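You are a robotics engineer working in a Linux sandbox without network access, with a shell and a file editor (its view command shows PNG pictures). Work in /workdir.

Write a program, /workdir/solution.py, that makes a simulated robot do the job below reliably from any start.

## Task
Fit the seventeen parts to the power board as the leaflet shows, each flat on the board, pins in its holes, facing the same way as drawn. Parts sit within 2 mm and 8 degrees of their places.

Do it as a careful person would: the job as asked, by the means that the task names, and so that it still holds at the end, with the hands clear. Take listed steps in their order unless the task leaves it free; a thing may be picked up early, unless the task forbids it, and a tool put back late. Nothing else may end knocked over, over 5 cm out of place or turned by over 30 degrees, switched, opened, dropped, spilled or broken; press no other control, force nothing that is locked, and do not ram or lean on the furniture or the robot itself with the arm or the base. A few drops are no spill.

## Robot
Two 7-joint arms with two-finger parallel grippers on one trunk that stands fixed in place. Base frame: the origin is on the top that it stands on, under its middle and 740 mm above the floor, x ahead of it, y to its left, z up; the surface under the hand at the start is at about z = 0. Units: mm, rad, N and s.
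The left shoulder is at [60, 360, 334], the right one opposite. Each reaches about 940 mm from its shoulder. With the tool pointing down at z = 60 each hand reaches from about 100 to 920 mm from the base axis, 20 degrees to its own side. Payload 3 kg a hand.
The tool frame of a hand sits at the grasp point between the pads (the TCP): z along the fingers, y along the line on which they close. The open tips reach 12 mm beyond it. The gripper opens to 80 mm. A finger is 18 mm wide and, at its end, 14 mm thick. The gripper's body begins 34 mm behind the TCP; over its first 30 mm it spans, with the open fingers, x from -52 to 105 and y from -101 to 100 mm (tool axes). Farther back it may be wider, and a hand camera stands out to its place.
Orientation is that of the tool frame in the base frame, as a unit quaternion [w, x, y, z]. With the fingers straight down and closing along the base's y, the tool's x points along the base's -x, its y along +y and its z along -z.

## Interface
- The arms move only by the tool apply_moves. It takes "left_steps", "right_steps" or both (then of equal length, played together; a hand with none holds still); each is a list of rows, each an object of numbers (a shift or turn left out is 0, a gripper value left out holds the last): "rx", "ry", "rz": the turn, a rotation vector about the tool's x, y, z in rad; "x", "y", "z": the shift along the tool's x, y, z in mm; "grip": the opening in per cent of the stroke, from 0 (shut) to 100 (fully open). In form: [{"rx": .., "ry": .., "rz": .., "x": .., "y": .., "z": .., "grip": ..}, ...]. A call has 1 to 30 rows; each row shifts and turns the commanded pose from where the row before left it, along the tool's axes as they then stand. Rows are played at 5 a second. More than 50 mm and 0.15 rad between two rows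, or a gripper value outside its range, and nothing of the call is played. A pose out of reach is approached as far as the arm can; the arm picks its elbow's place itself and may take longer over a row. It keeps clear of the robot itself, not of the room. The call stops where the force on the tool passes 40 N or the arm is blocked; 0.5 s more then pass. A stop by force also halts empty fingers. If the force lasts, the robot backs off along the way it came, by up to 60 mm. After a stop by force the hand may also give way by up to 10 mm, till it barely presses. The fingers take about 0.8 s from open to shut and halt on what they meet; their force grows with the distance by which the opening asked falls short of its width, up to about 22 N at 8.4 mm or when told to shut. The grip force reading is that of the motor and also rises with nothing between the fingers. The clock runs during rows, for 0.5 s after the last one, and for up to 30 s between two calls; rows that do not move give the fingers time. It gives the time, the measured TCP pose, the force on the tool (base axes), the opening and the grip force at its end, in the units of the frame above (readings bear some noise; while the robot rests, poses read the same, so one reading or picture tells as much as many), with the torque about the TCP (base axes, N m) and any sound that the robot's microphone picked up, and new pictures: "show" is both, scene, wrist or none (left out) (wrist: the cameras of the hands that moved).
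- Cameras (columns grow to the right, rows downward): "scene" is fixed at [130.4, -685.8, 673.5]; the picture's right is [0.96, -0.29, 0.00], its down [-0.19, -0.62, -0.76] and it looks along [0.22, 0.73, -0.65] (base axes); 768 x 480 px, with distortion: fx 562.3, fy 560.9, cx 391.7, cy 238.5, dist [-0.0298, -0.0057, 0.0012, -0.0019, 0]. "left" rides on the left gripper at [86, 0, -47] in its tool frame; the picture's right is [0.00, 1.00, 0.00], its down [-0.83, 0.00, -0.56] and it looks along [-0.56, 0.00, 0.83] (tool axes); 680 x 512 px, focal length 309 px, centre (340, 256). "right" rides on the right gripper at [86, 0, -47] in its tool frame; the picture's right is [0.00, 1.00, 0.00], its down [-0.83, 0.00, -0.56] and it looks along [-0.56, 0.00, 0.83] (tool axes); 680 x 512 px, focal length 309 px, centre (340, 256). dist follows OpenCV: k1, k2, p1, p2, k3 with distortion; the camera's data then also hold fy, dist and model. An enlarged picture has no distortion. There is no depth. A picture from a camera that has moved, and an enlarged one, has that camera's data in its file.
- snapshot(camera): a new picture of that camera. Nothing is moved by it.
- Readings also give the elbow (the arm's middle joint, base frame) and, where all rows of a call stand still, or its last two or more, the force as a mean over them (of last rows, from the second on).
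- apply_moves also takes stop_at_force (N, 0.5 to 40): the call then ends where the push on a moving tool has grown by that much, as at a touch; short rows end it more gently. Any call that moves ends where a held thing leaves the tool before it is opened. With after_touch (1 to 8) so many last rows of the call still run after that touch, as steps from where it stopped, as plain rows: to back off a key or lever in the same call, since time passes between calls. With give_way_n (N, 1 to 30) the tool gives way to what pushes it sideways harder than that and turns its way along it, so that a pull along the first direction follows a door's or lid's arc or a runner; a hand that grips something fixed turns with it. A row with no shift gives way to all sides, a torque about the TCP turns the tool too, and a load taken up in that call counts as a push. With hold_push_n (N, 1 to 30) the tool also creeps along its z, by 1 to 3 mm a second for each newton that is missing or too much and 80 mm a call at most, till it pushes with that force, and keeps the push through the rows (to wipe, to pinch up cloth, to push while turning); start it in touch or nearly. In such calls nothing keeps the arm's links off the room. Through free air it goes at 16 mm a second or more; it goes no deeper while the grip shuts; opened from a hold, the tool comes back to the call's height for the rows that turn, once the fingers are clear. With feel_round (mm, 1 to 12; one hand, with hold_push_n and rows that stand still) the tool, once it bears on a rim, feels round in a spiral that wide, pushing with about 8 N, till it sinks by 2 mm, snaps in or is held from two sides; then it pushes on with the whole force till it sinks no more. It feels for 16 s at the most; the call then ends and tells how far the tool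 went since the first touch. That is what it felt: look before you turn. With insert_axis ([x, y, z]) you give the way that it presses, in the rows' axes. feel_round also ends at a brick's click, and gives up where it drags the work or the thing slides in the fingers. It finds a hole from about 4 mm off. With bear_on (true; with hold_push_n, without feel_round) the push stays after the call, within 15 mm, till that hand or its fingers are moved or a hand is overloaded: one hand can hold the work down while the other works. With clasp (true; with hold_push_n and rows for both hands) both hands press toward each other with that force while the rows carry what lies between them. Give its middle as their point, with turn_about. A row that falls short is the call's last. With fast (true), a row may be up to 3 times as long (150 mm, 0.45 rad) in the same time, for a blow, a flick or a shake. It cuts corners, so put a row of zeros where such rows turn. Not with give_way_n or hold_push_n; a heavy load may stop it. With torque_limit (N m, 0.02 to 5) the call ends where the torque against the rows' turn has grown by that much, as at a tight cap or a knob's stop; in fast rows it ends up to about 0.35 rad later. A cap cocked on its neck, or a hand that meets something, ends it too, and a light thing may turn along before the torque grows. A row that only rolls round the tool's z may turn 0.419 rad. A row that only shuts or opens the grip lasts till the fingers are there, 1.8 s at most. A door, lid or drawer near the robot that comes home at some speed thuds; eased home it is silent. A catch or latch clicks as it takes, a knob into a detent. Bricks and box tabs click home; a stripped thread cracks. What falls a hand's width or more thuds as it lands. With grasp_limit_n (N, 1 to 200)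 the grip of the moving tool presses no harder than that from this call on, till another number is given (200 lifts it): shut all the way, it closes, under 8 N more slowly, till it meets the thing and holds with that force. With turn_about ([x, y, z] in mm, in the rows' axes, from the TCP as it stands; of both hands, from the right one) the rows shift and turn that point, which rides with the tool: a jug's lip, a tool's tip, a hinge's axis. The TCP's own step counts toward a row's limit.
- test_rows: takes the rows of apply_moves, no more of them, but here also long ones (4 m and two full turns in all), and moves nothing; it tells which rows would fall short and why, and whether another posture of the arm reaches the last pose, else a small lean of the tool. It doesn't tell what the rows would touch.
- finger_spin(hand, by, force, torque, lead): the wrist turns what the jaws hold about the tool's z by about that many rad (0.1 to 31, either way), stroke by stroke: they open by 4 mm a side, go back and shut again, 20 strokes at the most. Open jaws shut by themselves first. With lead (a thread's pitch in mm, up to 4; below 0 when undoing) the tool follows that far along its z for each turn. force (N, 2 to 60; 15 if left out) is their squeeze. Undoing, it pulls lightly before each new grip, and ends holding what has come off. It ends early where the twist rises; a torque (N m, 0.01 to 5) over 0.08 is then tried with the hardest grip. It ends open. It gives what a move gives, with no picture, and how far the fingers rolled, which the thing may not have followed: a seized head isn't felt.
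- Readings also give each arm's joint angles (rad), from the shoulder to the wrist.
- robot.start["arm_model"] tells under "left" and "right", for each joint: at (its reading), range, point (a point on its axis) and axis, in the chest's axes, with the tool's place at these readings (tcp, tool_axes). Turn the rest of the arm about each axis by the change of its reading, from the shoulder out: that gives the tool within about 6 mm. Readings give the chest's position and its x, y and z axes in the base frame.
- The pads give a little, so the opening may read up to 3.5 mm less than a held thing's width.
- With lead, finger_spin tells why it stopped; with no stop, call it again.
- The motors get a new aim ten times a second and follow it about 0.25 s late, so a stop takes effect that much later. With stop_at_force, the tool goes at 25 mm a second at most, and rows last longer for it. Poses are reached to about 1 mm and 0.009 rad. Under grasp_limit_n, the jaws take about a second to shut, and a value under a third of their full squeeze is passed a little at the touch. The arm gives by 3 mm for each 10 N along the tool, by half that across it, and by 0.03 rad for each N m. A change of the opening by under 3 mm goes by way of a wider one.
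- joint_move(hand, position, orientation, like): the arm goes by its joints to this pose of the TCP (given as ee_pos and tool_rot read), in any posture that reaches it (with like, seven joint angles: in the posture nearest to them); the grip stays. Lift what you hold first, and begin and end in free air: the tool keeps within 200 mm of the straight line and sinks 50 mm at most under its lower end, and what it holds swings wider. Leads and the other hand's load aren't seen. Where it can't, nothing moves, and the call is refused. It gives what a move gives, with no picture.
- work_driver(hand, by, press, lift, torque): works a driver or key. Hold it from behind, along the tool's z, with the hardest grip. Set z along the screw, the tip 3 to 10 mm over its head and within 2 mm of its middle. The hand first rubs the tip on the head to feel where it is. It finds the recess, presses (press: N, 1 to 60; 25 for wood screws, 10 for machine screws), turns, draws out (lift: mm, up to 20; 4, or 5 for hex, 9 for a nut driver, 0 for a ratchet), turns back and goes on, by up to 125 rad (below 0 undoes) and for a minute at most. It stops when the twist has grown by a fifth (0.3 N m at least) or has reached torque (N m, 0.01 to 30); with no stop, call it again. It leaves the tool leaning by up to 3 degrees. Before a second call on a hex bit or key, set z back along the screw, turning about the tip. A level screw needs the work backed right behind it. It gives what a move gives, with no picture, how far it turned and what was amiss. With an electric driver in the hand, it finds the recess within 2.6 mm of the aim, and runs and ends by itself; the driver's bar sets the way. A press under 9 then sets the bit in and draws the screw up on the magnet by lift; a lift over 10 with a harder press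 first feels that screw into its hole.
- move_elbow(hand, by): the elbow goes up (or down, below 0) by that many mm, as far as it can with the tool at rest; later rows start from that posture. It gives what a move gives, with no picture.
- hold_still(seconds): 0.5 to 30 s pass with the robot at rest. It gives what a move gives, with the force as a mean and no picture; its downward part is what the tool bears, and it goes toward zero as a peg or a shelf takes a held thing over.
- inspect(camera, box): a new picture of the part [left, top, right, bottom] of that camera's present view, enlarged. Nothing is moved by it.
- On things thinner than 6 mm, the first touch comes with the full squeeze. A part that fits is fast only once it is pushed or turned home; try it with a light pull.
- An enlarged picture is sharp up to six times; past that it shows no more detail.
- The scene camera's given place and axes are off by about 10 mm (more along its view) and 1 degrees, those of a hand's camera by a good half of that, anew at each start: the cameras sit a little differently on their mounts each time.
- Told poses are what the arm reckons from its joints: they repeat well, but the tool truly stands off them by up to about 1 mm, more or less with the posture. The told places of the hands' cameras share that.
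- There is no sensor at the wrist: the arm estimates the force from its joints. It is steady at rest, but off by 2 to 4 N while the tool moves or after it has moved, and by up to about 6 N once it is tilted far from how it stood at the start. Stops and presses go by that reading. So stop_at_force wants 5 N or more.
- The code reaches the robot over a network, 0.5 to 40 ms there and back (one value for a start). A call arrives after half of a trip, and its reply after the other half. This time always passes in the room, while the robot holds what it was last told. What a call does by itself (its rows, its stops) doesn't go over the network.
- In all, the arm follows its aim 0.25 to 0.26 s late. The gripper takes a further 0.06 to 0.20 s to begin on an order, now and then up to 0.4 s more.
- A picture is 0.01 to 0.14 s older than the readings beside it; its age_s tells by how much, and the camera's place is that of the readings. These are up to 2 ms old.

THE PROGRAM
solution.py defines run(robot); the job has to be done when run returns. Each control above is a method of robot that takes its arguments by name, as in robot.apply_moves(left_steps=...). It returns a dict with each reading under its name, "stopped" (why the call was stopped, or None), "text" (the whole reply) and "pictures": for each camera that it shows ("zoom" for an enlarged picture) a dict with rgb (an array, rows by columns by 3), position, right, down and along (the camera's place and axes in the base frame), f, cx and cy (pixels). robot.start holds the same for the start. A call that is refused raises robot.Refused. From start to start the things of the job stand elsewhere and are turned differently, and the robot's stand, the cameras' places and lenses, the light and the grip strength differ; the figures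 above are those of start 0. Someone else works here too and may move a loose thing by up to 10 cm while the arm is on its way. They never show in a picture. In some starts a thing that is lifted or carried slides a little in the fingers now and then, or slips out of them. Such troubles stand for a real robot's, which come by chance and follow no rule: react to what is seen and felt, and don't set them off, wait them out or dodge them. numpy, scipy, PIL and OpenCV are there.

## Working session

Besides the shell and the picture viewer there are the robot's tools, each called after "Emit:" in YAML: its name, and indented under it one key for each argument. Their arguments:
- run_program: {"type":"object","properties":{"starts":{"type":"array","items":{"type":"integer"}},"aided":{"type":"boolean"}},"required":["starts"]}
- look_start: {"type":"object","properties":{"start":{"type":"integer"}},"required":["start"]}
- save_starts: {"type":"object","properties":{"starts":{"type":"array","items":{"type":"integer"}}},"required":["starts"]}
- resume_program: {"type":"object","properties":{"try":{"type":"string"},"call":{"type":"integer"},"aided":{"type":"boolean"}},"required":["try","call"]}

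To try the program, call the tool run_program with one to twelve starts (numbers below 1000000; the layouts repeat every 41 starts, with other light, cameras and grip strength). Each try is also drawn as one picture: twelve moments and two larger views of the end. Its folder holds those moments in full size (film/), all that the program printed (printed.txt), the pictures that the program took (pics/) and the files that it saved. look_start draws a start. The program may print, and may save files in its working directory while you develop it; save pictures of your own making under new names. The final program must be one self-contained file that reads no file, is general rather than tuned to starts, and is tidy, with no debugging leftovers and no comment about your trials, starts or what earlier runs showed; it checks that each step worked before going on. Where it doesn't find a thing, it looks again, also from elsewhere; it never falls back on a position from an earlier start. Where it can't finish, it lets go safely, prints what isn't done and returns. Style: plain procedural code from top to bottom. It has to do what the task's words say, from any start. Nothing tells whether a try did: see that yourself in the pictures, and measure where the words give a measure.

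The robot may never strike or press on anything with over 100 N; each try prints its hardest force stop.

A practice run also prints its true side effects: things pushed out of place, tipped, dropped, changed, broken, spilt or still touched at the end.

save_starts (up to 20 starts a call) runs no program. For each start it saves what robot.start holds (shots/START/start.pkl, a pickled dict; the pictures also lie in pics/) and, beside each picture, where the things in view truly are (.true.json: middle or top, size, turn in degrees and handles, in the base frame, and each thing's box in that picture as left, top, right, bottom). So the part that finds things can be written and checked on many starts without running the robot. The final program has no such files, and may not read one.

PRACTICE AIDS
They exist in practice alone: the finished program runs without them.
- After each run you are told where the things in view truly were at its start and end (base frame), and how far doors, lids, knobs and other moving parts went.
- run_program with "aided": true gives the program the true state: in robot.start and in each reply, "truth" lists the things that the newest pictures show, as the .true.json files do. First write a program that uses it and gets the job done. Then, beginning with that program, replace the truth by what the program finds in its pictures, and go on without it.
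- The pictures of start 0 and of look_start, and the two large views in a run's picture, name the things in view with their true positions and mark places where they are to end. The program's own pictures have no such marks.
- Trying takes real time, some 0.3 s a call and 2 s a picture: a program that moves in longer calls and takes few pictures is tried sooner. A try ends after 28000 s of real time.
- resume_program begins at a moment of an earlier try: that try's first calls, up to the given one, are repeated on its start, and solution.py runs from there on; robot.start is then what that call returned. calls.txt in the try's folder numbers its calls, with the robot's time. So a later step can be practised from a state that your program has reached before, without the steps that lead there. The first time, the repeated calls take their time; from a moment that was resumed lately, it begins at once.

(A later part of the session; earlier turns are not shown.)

```bash
cd /workdir; wc -l src/*; cat src/00_head.py src/10_geom.py src/20_arm.py
```

```text
    59 src/00_head.py
    97 src/10_geom.py
   349 src/20_arm.py
   167 src/30_models.py
   362 src/40_vision.py
   233 src/50_look.py
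   143 src/55_find.py
   352 src/60_plan.py
   289 src/70_handle.py
    69 src/80_run.py
  2120 total
"""Fits the seventeen parts to the power board in the leaflet's order.

The hand cameras find the board, the foam pads, the leaflet and the parts by matching small solid models to the
pictures. A part that does not stand on its pins is first stood up on a foam pad. It is then lined up over its holes
by sight, pressed home and checked. Lengths are in mm, angles in rad, and a pose is a 4 x 4 matrix in the base frame.
"""
import functools
import itertools
from types import SimpleNamespace

import cv2
import numpy as np
from scipy.optimize import least_squares
from scipy.sparse.csgraph import dijkstra
from scipy.spatial import ConvexHull
from scipy.spatial.transform import Rotation

DEGREE = np.pi / 180
HANDS = ("left", "right")
SIDE = {"left": 1, "right": -1}

# The leaflet's steps: the kind of part and its place on the board. A fitted part's axes are those of the board.
STEPS = [
    [("buzzer", 58, 0), ("white socket", 95, -29), ("red socket", 95, -58)],
    [("terminal block", -92, -52), ("terminal block", -16, -52), ("terminal block", -54, -52)],
    [("relay", -92, -3), ("relay", -54, -3), ("relay", -16, -3)],
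    [("choke", 22, -3), ("film capacitor", 22, -48), ("film capacitor", 54, -48)],
    [("transformer", 22, 46), ("can capacitor", 97, 9), ("can capacitor", 75, 49)],
    [("heat sink", -88, 48), ("heat sink", -34, 48)],
]
PLACES = [place for step in STEPS for place in step]
# The places for which each of the two foam pads has holes.
KITS = [
    [("heat sink", -47.1, 52.4), ("heat sink", 4.9, 52.4), ("transformer", 54.8, 50.4), ("relay", -51.2, 0.4),
     ("relay", -9.2, 0.4), ("relay", 32.8, 0.4), *[("terminal block", x, -51.6) for x in (-49.3, -4.3, 40.7)]],
    [("can capacitor", -48.4, 50.4), ("can capacitor", 1.6, 50.4), ("choke", 49.6, 50.4), ("buzzer", 39.6, 0.4),
     ("film capacitor", -50.4, 0.4), ("film capacitor", -10.4, 0.4), ("white socket", -40.3, -51.6),
     ("red socket", 14.7, -51.6)],
]
PINS = {
    "buzzer": [(-5, 0), (5, 0)],
    "white socket": [(-8, 0), (8, 0)],
    "red socket": [(-4, 0), (4, 0)],
    "terminal block": [(-7.5, 0), (7.5, 0)],
    "relay": [(0, -11), (-3.75, 11), (3.75, 11)],
    "choke": [(-7.5, -5), (7.5, -5), (-7.5, 5), (7.5, 5)],
    "film capacitor": [(0, -11), (0, 11)],
    "transformer": [(-12, -9), (12, -9), (-6, 9), (6, 9)],
    "can capacitor": [(0, -5), (0, 5)],
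    "heat sink": [(-12.5, 0), (12.5, 0)],
}
PIN_LENGTH = 4.5
BOARD_TOP = 24.0
FOAM_TOP = 18.0

# What the program knows at present: filled in by run().
cell = SimpleNamespace()


# ---------------------------------------------------------------- geometry

def frame(place=(0, 0, 0), turn=(0, 0, 0)):
    """Poses from places and rotation vectors."""
    place, turn = np.broadcast_arrays(np.asarray(place, float), np.asarray(turn, float))
    poses = np.zeros(place.shape[:-1] + (4, 4))
    poses[..., :3, :3] = Rotation.from_rotvec(turn.reshape(-1, 3).copy()).as_matrix().reshape(place.shape + (3,))
    poses[..., :3, 3] = place
    poses[..., 3, 3] = 1
    return poses


def spin(axis, angles):
    """Turns about the x (0), y (1) or z (2) axis."""
    return frame(turn=np.multiply.outer(angles, np.eye(3)[axis]))


def inverse(poses):
    return np.linalg.inv(poses)


def apply(poses, points):
    """The points, given in the axes of each pose, in the outer axes."""
    points = np.asarray(points)
    if points.ndim == 1:
        return poses[..., :3, :3] @ points + poses[..., :3, 3]
    return points @ poses[..., :3, :3].swapaxes(-1, -2) + poses[..., None, :3, 3]


def length(vectors):
    return np.linalg.norm(vectors, axis=-1)


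def unit(vectors):
    return vectors / np.maximum(length(vectors), 1e-9)[..., None]


def turn_of(pose):
    return Rotation.from_matrix(pose[..., :3, :3]).as_rotvec()


def apart(first, second):
    """The distance and the angle between poses."""
    trace = (first[..., :3, :3] * second[..., :3, :3]).sum((-1, -2))
    return length(first[..., :3, 3] - second[..., :3, 3]), np.arccos(np.clip((trace - 1) / 2, -1, 1))


def grid(*values):
    """Every combination of the given values, one in a row."""
    return np.array(list(itertools.product(*values)), float)


def box(xs, ys, zs, pose=np.eye(4), margin=0.0):
    """A box that spans the given ranges in the axes of the pose and is rounded outward by the margin."""
    spans = np.array([xs, ys, zs], float)
    return pose @ frame(spans.mean(1)), np.abs(spans[:, 1] - spans[:, 0]) / 2, margin


def stacked(boxes):
    return [np.array(column) for column in zip(*boxes)]


def point_gaps(points, boxes):
    """The distance from each point to each box."""
    poses, halves, margins = stacked(boxes)
    into = inverse(poses)
    beyond = [np.maximum(np.abs(points @ into[:, axis, :3].T + into[:, axis, 3]) - halves[:, axis], 0) for axis in range(3)]
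    return np.sqrt(sum(np.square(beyond))) - margins


def box_gaps(poses, riders, boxes, far=30.0):
    """For each pose, the least gap between the boxes that ride with it and each of the fixed boxes."""
    own, own_halves, own_margins = stacked(riders)
    fixed, halves, margins = stacked(boxes)
    moved = poses[:, None] @ own
    rough = point_gaps(moved[..., :3, 3].reshape(-1, 3), boxes).reshape(len(poses), len(riders), len(boxes))
    at, rider, other = np.nonzero(rough - (length(own_halves) + own_margins)[:, None] < far)
    relative = inverse(fixed)[other] @ moved[at, rider]
    spans = halves[other] + np.einsum("nij,nj->ni", np.abs(relative[:, :3, :3]), own_halves[rider])
    near = (np.abs(relative[:, :3, 3]) - spans).max(1) - margins[other] - own_margins[rider] < far
    at, rider, other, relative = at[near], rider[near], other[near], relative[near]
    turned = relative[:, :3, :3].swapaxes(1, 2)
    plain = np.broadcast_to(np.eye(3), turned.shape)
    crossed = unit(np.cross(plain[:, :, None], turned[:, None]).reshape(-1, 9, 3) + 1e-7)
    nearest = centres = relative[:, :3, 3]
    for _ in range(3):
        facing = np.clip(nearest, -halves[other], halves[other])
        inside = np.clip(np.einsum("nij,nj->ni", turned, facing - centres), -own_halves[rider], own_halves[rider])
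        nearest = centres + np.einsum("nji,nj->ni", turned, inside)
    axes = np.concatenate([plain, turned, crossed, unit(nearest - facing + 1e-7)[:, None]], 1)
    spans = np.abs(axes) @ halves[other, :, None] + np.abs(axes @ relative[:, :3, :3]) @ own_halves[rider, :, None]
    parted = (np.abs(axes @ relative[:, :3, 3:]) - spans).max((1, 2), initial=-np.inf)
    gaps = np.full((len(poses), len(boxes)), far)
    np.minimum.at(gaps, (at, other), parted - margins[other] - own_margins[rider])
    return gaps


# ---------------------------------------------------------------- the arms

# For each joint, its place in the axes of the link before it and the axis that it turns about.
CHAIN = [((0, 0, 0), 2), ((0, 0, 0), 1), ((0, 0, 316), 2), ((82.5, 0, 0), 1), ((-82.5, 0, 384), 2), ((0, 0, 0), 1),
         ((-88, 0, 207.1), 2)]
JOINT_LOW = np.array([-2.862, -1.728, -2.862, 0.105, -2.862, -0.576, -3.648])
JOINT_HIGH = np.array([2.862, 1.728, 2.862, 3.037, 2.862, 3.124, 2.077])
PARKED = np.array([-0.7, -0.6, 0.0, 2.1, 0.0, 1.64, -0.7])
SWIVELS = np.radians(np.arange(-180, 180, 3))
# Balls round the right arm, whose mirror image the left one is: the link, the place in its axes and the radius.
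ARM_BALLS = np.array([(2, 0, 0, -45, 68), (3, 0, 55, 0, 62), (3, 0, -55, 0, 62), (3, -60, 0, 60, 75),
                      (4, 0, 0, -260, 62), (4, 0, 0, -190, 65), (4, 0, 60, -120, 50), (4, 0, 85, -55, 45),
                      (4, 0, 75, 0, 58), (4, 0, 0, 0, 58), (5, -88, 0, -25, 56), (5, -88, 0, 35, 50)], float)
FINGERS_DOWN = np.diag([-1.0, 1.0, -1.0, 1.0])
CAMERA_MOUNT = frame((86, 0, -48), Rotation.from_euler("xyz", (-34.2, 0, 90), degrees=True).as_rotvec())
FULL_OPENING = 80.0
PAD_HALF_WIDTH, PAD_BACK, PAD_TIP = 9.0, -7.0, 12.0


def joint_senses(hand):
    return np.array([-SIDE[hand] if axis == 2 else 1 for _, axis in CHAIN])


def links(hand, joints):
    """The poses of the seven links; the last one is the tool's."""
    angles = np.asarray(joints, float) * joint_senses(hand)
    pose, poses = frame((60, 360 * SIDE[hand], 334)), []
    for index, (place, axis) in enumerate(CHAIN):
        one, two = (axis + 1) % 3, (axis + 2) % 3
        step = np.zeros(angles.shape[:-1] + (4, 4))
        step[..., one, one] = step[..., two, two] = np.cos(angles[..., index])
        step[..., two, one] = np.sin(angles[..., index])
        step[..., one, two] = -step[..., two, one]
        step[..., axis, axis] = step[..., 3, 3] = 1
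        step[..., :3, 3] = place
        pose = pose @ step
        poses.append(pose)
    return np.stack(poses, -3)


def joint_room(joints):
    return np.minimum(joints - JOINT_LOW, JOINT_HIGH - joints)


def in_range(joints):
    middle = (JOINT_LOW + JOINT_HIGH) / 2
    return (joints - middle + np.pi) % (2 * np.pi) - np.pi + middle


def solve_near(hand, goals, joints):
    """Joint angles for the tool poses, near the given ones, and which of them are good."""
    for _ in range(7):
        poses = links(hand, joints)
        tip = poses[:, 6]
        axes = np.stack([poses[:, i, :3, axis] for i, (_, axis) in enumerate(CHAIN)], 1) * joint_senses(hand)[:, None]
        rates = np.concatenate([np.cross(axes, tip[:, None, :3, 3] - poses[:, :, :3, 3]) / 300, axes], 2)
        error = np.hstack([(goals - tip)[:, :3, 3] / 300, turn_of(goals[:, :3, :3] @ tip[:, :3, :3].swapaxes(1, 2))])
        change = (rates @ np.linalg.solve(rates.swapaxes(1, 2) @ rates + 0.002 * np.eye(6), error[..., None]))[..., 0]
        joints = joints + change / np.maximum(np.abs(change).max(1, keepdims=True) / 0.5, 1)
    return joints, (length(error) < 0.01) & (joint_room(joints).min(1) > 0.05)


def solve_all(hand, goals):
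    """For each tool pose, the joint angles with the wrist in steps all round the tool's axis; NaN where there are none."""
    x, y, z = apply(inverse(goals), (60, 360 * SIDE[hand], 334)).T[..., None]
    roll = SWIVELS - np.arctan2(y, x)
    # The shoulder's place from the wrist: in the axes of the link after the wrist, then in those of the forearm.
    x, y, z = np.hypot(x, y) * np.cos(SWIVELS) - 88, np.hypot(x, y) * np.sin(SWIVELS), z + 207.1
    upper, fore = complex(316, 82.5), complex(384, 82.5)
    with np.errstate(invalid="ignore"):
        bend = np.arccos((x ** 2 + y ** 2 + z ** 2 - abs(upper) ** 2 - abs(fore) ** 2) / abs(2 * upper * fore))
        bend += np.angle(upper * fore)
        back = -upper * np.exp(-1j * bend) - fore.conjugate()
        twist = np.arcsin(-y / back.imag)
    twist = np.stack([twist, np.pi - twist])
    pitch = np.arctan2(back.imag * np.cos(twist), back.real) - np.arctan2(x, z)
    joints = in_range(np.stack(np.broadcast_arrays(0, 0, 0, bend, twist, pitch, roll), -1) * joint_senses(hand))
    branch, goal, swivel = np.nonzero(joint_room(joints).min(-1) > 0)
    turns = goals[goal, :3, :3] @ links(hand, joints[branch, goal, swivel])[:, 6, :3, :3].swapaxes(1, 2)
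    found = np.full((len(goals), 2, 2, len(SWIVELS), 7), np.nan)
    for index, sign in enumerate((1, -1)):
        shoulder = np.c_[np.arctan2(sign * turns[:, 1, 2], sign * turns[:, 0, 2]),
                         sign * np.arccos(np.clip(turns[:, 2, 2], -1, 1)),
                         np.arctan2(sign * turns[:, 2, 1], -sign * turns[:, 2, 0])] * joint_senses(hand)[:3]
        found[goal, index, branch, swivel] = np.c_[shoulder, joints[branch, goal, swivel, 3:]]
    return found.reshape(len(goals), -1, 7)


def finger_boxes(opening, width=None):
    """Boxes round both fingers in the tool's axes, over their way from the opening to the width."""
    outer, inner = opening / 2, (opening if width is None else width) / 2
    boxes = []
    for side in spin(2, [0, np.pi]):
        slant = side @ frame((0, outer + 12.8, -14.7), (36 * DEGREE, 0, 0))
        boxes += [box((-PAD_HALF_WIDTH, PAD_HALF_WIDTH), (inner, outer + 14.3), (PAD_BACK, PAD_TIP), side),
                  box((-10, 10), (-6, 6), (-12, 8), slant, 0.5),
                  box((-11, 11), (outer + 10.5, outer + 25.5), (-35, -22), side, 1.0)]
    return boxes


def hand_boxes(opening, width=None):
    """Boxes round the fingers, the gripper's body and the camera in the tool's axes."""
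    stalk = frame((91.5, 0, -66.5), (0, -34 * DEGREE, 0))
    return finger_boxes(opening, width) + [
        box((-18, 18), (-103, 103), (-62, -35.5), margin=4.0), box((-30, 30), (-103, 103), (-105, -55), margin=5.0),
        box((-52, -30), (-16, 16), (-82, -44.5), margin=2.5), box((-75, 12), (-12.5, 12.5), (-12, 12), stalk, 2.5),
        box((-25, 25), (-75, 75), (-140, -120), margin=25.0)]


def arm_gaps(hand, joints, boxes):
    """For each set of joint angles, the least gap between the arm's links and each of the boxes."""
    poses = links(hand, joints)[:, ARM_BALLS[:, 0].astype(int)]
    centres = (poses[..., :3, :3] @ (ARM_BALLS[:, 1:4] * (1, -SIDE[hand], 1))[..., None])[..., 0] + poses[..., :3, 3]
    return (point_gaps(centres, boxes) - ARM_BALLS[:, 4:]).min(1)


def furniture():
    """Boxes round the table, the wall behind it, the stand, the arms' feet and the room that the arms leave them."""
    boxes = [box((-400, 1200), (-1500, 1500), (-100, 0)), box((cell.wall, 1200), (-1500, 1500), (0, 2000)),
             box((-30, 30), (-30, 30), (0, 28), margin=22.0), box((-110, 73), (-27, 27), (90, 108), margin=3.0),
             box((-15, 15), (-15, 15), (0, 1500), margin=12.0)]
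    for hand in HANDS:
        foot = frame((60, 360 * SIDE[hand], 0))
        boxes += [box((-80, 0), (-4, 4), (0, 40), foot, 74.0), box((-150, -20), (-95, 95), (0, 25), foot),
                  box((0, 0), (0, 0), (0, 334), foot, 66.0), box((0, 0), (0, 0), (0, 334), foot, 100.0),
                  box((0, 0), (0, 0), (300, 350), foot, 133.0)]
    return boxes


def all_but(*exempt):
    return [thing for thing in cell.fixtures + cell.parts if not any(thing is other for other in exempt)]


def obstacles(*exempt):
    """Boxes round all that is known to be there, but for the given things."""
    return furniture() + cell.unknown + [(thing.pose @ pose, half, margin + thing.doubt)
                                         for thing in all_but(*exempt) for pose, half, margin in BOUNDS[thing.kind]]


def postures(hand, goals, boxes, before=None):
    """For each tool pose, the best joint angles that keep the arm clear, and their cost; infinite where none do."""
    before = joints_of(hand) if before is None else before
    found = solve_all(hand, goals)
    unchecked = np.isfinite(found[..., 0])
    joints, costs = found[unchecked], np.full(unchecked.shape, np.inf)
    strain = np.where(joint_room(joints) > 0.07, 25 * np.maximum(0.35 - joint_room(joints), 0) ** 2, np.inf).sum(1)
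    # The arm is sure to find its way only while the shoulder and the wrist are not turned over.
    overturn = np.minimum(np.maximum(np.abs(joints[:, :5:2]) - 1.5, 0) * (3, 10, 50), 13).sum(1)
    costs[unchecked] = (strain + overturn + 0.5 * np.abs(joints - before).max(1) + 0.6 * np.abs(joints[:, 4])
                        + 8 * np.maximum(1.15 - joints[:, 3], 0))
    for ranked in np.argsort(costs, 1).T:
        best = np.where(unchecked, np.inf, costs).min(1)
        open_goals = np.nonzero(costs[np.arange(len(goals)), ranked] < best)[0]
        if not len(open_goals):
            break
        at = open_goals, ranked[open_goals]
        gaps = arm_gaps(hand, found[at], boxes).min(1)
        costs[at] += np.where((gaps > 15) & (found[at][:, 3] > 0.65), 0.1 * np.maximum(32 - gaps, 0), np.inf)
        unchecked[at] = False
    joints, costs = found[np.arange(len(goals)), costs.argmin(1)], costs.min(1)
    for distance, angle in (apart(goals, pose) for pose in cell.barred[hand]):
        costs += 12 * np.exp(-(distance / 60) ** 2 - (angle / 0.6) ** 2)
    other_foot = length(apply(goals, (0, 0, -60))[:, :2] - (60, -360 * SIDE[hand]))
    return joints, costs + np.maximum(270 - other_foot, 0) / 8


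# ---------------------------------------------------------------- moving

def tool(hand):
    """The tool's pose as it was last read."""
    w, x, y, z = cell.reading[hand + "_tool_rot"]
    return frame(cell.reading[hand + "_ee_pos"], Rotation.from_quat((x, y, z, w)).as_rotvec())


def joints_of(hand):
    return np.array(cell.reading[hand + "_joint angles"], float)


def width_of(hand):
    return cell.reading[hand + "_grip_width"]


def settle(hand, goal):
    """Notes what the arm is now aiming at, and tells whether it got to the goal."""
    distance, angle = apart(tool(hand), goal)
    arrived = not cell.reading["stopped"] and distance < 4 and angle < 0.04
    cell.aim[hand] = goal if arrived else tool(hand)
    return arrived


def rows_between(start, goal, step):
    turn, shift = turn_of(inverse(start) @ goal), goal[:3, 3] - start[:3, 3]
    count = int(min(np.ceil(max(length(shift) / step, length(turn) / 0.12, 1)), 30))
    rows = []
    for index in range(count):
        axes = (start @ frame(turn=turn * index / count))[:3, :3]
        rows.append(dict(zip(("x", "y", "z", "rx", "ry", "rz"), (np.r_[shift @ axes, turn] / count).tolist())))
    return rows


def slide(hand, goal, step=35.0, **options):
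    """Moves the tool in a straight line, and tells whether it got there."""
    cell.reading = cell.robot.apply_moves(**{hand + "_steps": rows_between(cell.aim[hand], goal, step)}, **options)
    return settle(hand, goal)


def set_grip(hand, opening):
    row = {"grip": float(np.clip(100 * opening / FULL_OPENING, 0, 100))}
    cell.reading = cell.robot.apply_moves(**{hand + "_steps": [row]})
    settle(hand, cell.aim[hand])


def clearances(hand, joints):
    """For each posture, the gaps to each obstacle: first from the hand and what it holds, then from the arm."""
    load = cell.load[hand]
    boxes, riders = obstacles(load), hand_boxes(width_of(hand))
    if load is not None:
        riders += [(load.in_hand @ pose, half, 4.0) for pose, half, _ in BOUNDS[load.kind]]
    return np.c_[box_gaps(links(hand, joints)[:, 6], riders, boxes), arm_gaps(hand, joints, boxes) + 3]


def is_clear(hand, start, end, slack=0.0):
    """Whether the straight way between two postures keeps off everything, or draws away from it at its ends."""
    swing = np.abs(end - start).max()
    share = np.linspace(0, 1, int(swing / 0.06) + 6)[:, None]
    gaps = clearances(hand, start + share * (end - start))
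    ramps = np.minimum(gaps[0] + 15 * swing * share, gaps[-1] + 15 * swing * (1 - share)) - 2
    return np.all(gaps > np.minimum(ramps, np.clip(ramps.min(1, keepdims=True), 8, 16)) - slack)


def low_way(hand, end):
    """Postures a short way apart, in which the tool keeps near the straight line and no higher than it needs to."""
    start = joints_of(hand)
    first, last = links(hand, [start, end])[:, 6, :3, 3]
    share = np.linspace(0, 1, int(max(length(last - first) / 75, np.abs(end - start).max() / 0.6)) + 2)[:, None]
    joints, line = start + share * (end - start), first + share * (last - first)
    least = min(clearances(hand, [start, end]).min(), 18) - 2
    for rise, bulge in itertools.product((0, 25, 50, 90, 150), (0, 0.5, 1)):
        goals = links(hand, joints)[:, 6]
        goals[:, :3, 3] = line + (goals[:, :3, 3] - line) * (bulge, bulge, 0) + (0, 0, rise)
        way, good = solve_near(hand, goals, joints)
        way = [start, *way, end] if rise else list(way)
        if good.all() and clearances(hand, way).min() > least and all(is_clear(hand, *leg) for leg in zip(way, way[1:])):
            return way[1:]
    return None


def shortest_way(hand, nodes):
    """The quickest clear way from the first of the postures to the second, by way of any others."""
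    times, clear = np.abs(nodes[:, None] - nodes).max(2) + 0.5, set()
    for _ in range(400):
        totals, previous = dijkstra(times, indices=1, return_predecessors=True)
        if totals[0] == np.inf:
            break
        route = [0]
        while route[-1] != 1:
            leg = route[-1], previous[route[-1]]
            if leg not in clear and not is_clear(hand, *nodes[list(leg)]):
                times[leg] = times[leg[::-1]] = 0
                break
            clear.add(leg)
            route.append(leg[1])
        else:
            return list(nodes[route[1:]])
    return None


def explore(hand, ends):
    """Postures that lead from one end to the other, found by growing a tree of short clear legs from each."""
    trees, least = [[[end]] for end in ends], min(clearances(hand, ends).min(), 16) - 3
    low, high = np.min([*ends, PARKED], 0) - 0.7, np.max([*ends, PARKED], 0) + 0.7
    for _ in range(3000):
        own, other = sorted(trees, key=len)
        aim = np.clip(cell.random.uniform(low, high), JOINT_LOW + 0.07, JOINT_HIGH - 0.07)
        route = min(own, key=lambda route: length(route[-1] - aim))
        step = route[-1] + cell.random.uniform(0.1, 0.4) * unit((aim - route[-1]) * cell.random.random(7) ** 2)
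        if clearances(hand, [step]).min() > least and is_clear(hand, route[-1], step):
            own.append(route + [step])
            meeting = min(other, key=lambda route: length(route[-1] - step))
            if is_clear(hand, step, meeting[-1]):
                return own[-1][1:] + meeting[1:]
    return []


def find_way(hand, end):
    """Postures to pass, so that the hand and what it holds get to the end without touching anything."""
    ends = np.array([joints_of(hand), end])
    poses = links(hand, ends)[:, 6]
    outward = unit((poses[:, :3, 3] - (60, 360 * SIDE[hand], 0)) * (1, 1, 0))
    lifts = [frame(outward * out + (0, 0, up)) @ poses for out, up in ((0, 70), (0, 200), (60, 50), (160, 200))]
    lifted, good = solve_near(hand, np.concatenate(lifts), np.tile(ends, (len(lifts), 1)))
    headings = [*np.clip(ends[:, 0] + 0.6 * ends[:, 2], -1.2, 0.9), 0.0]
    stops = np.array([*lifted[good], *[(heading, -0.45, 0, 2.15, 0, 1.45, roll) for heading in headings for roll in ends[:, 6]]])
    stops = stops[(clearances(hand, stops).min(1) > 14) & (stops[:, 3] > 1)]
    return shortest_way(hand, np.r_[ends, stops]) or shortest_way(hand, np.array([*ends, *explore(hand, ends)]))


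def swing_to(hand, end):
    """Goes straight to a posture by the joints, in stages where the tool would stray far from a straight line."""
    share = np.linspace(0, 1, 9)[:, None]
    joints = joints_of(hand) + share * (end - joints_of(hand))
    poses = links(hand, joints)[:, 6]
    path = poses[:, :3, 3]
    strays = length(path - path[0] - share * (path[-1] - path[0])).max() > 160
    if not strays and path[:, 2].min() > min(path[0, 2], path[-1, 2]) - 35:
        x, y, z, w = Rotation.from_matrix(poses[-1, :3, :3]).as_quat().tolist()
        try:
            cell.reading = cell.robot.joint_move(hand=hand, position=path[-1].tolist(), orientation=[w, x, y, z],
                                                 like=end.tolist())
            return settle(hand, poses[-1])
        except cell.robot.Refused:
            if np.abs(end - joints[0]).max() < 0.7:
                return slide(hand, poses[-1], 20)
    return swing_to(hand, joints[4]) and is_clear(hand, joints_of(hand), end, 6) and swing_to(hand, end)


def travel(hand, end):
    """Takes the arm to a posture through free air, low and slowly if it holds a part; tells whether it got there."""
    for _ in range(2):
        way = cell.load[hand] and low_way(hand, end) or find_way(hand, end)
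        if way and all(is_clear(hand, joints_of(hand), posture, 6) and swing_to(hand, posture) for posture in way):
            return True
        if way and cell.reading["stopped"]:
            return False
    cell.barred[hand].append(links(hand, end)[6])
    return False


def park(hand):
    return apart(tool(hand), links(hand, PARKED)[6])[0] < 10 or travel(hand, PARKED)


def go(hand, end):
    """Takes the other arm out of the way and this one to a posture, where it is let come to rest."""
    arrived = park(HANDS[1 - HANDS.index(hand)]) and travel(hand, end)
    if arrived:
        cell.reading = cell.robot.hold_still(seconds=0.5)
    return arrived


def draw_back(hand):
    """Lifts the hand over all that stands on the table and brings it in toward its shoulder."""
    goal = cell.aim[hand].copy()
    goal[2, 3] = max(goal[2, 3], 430)
    slide(hand, goal)
    outward = np.r_[goal[:2, 3] - (60, 360 * SIDE[hand]), 0]
    slide(hand, frame(unit(outward) * 400 - outward) @ goal)
```

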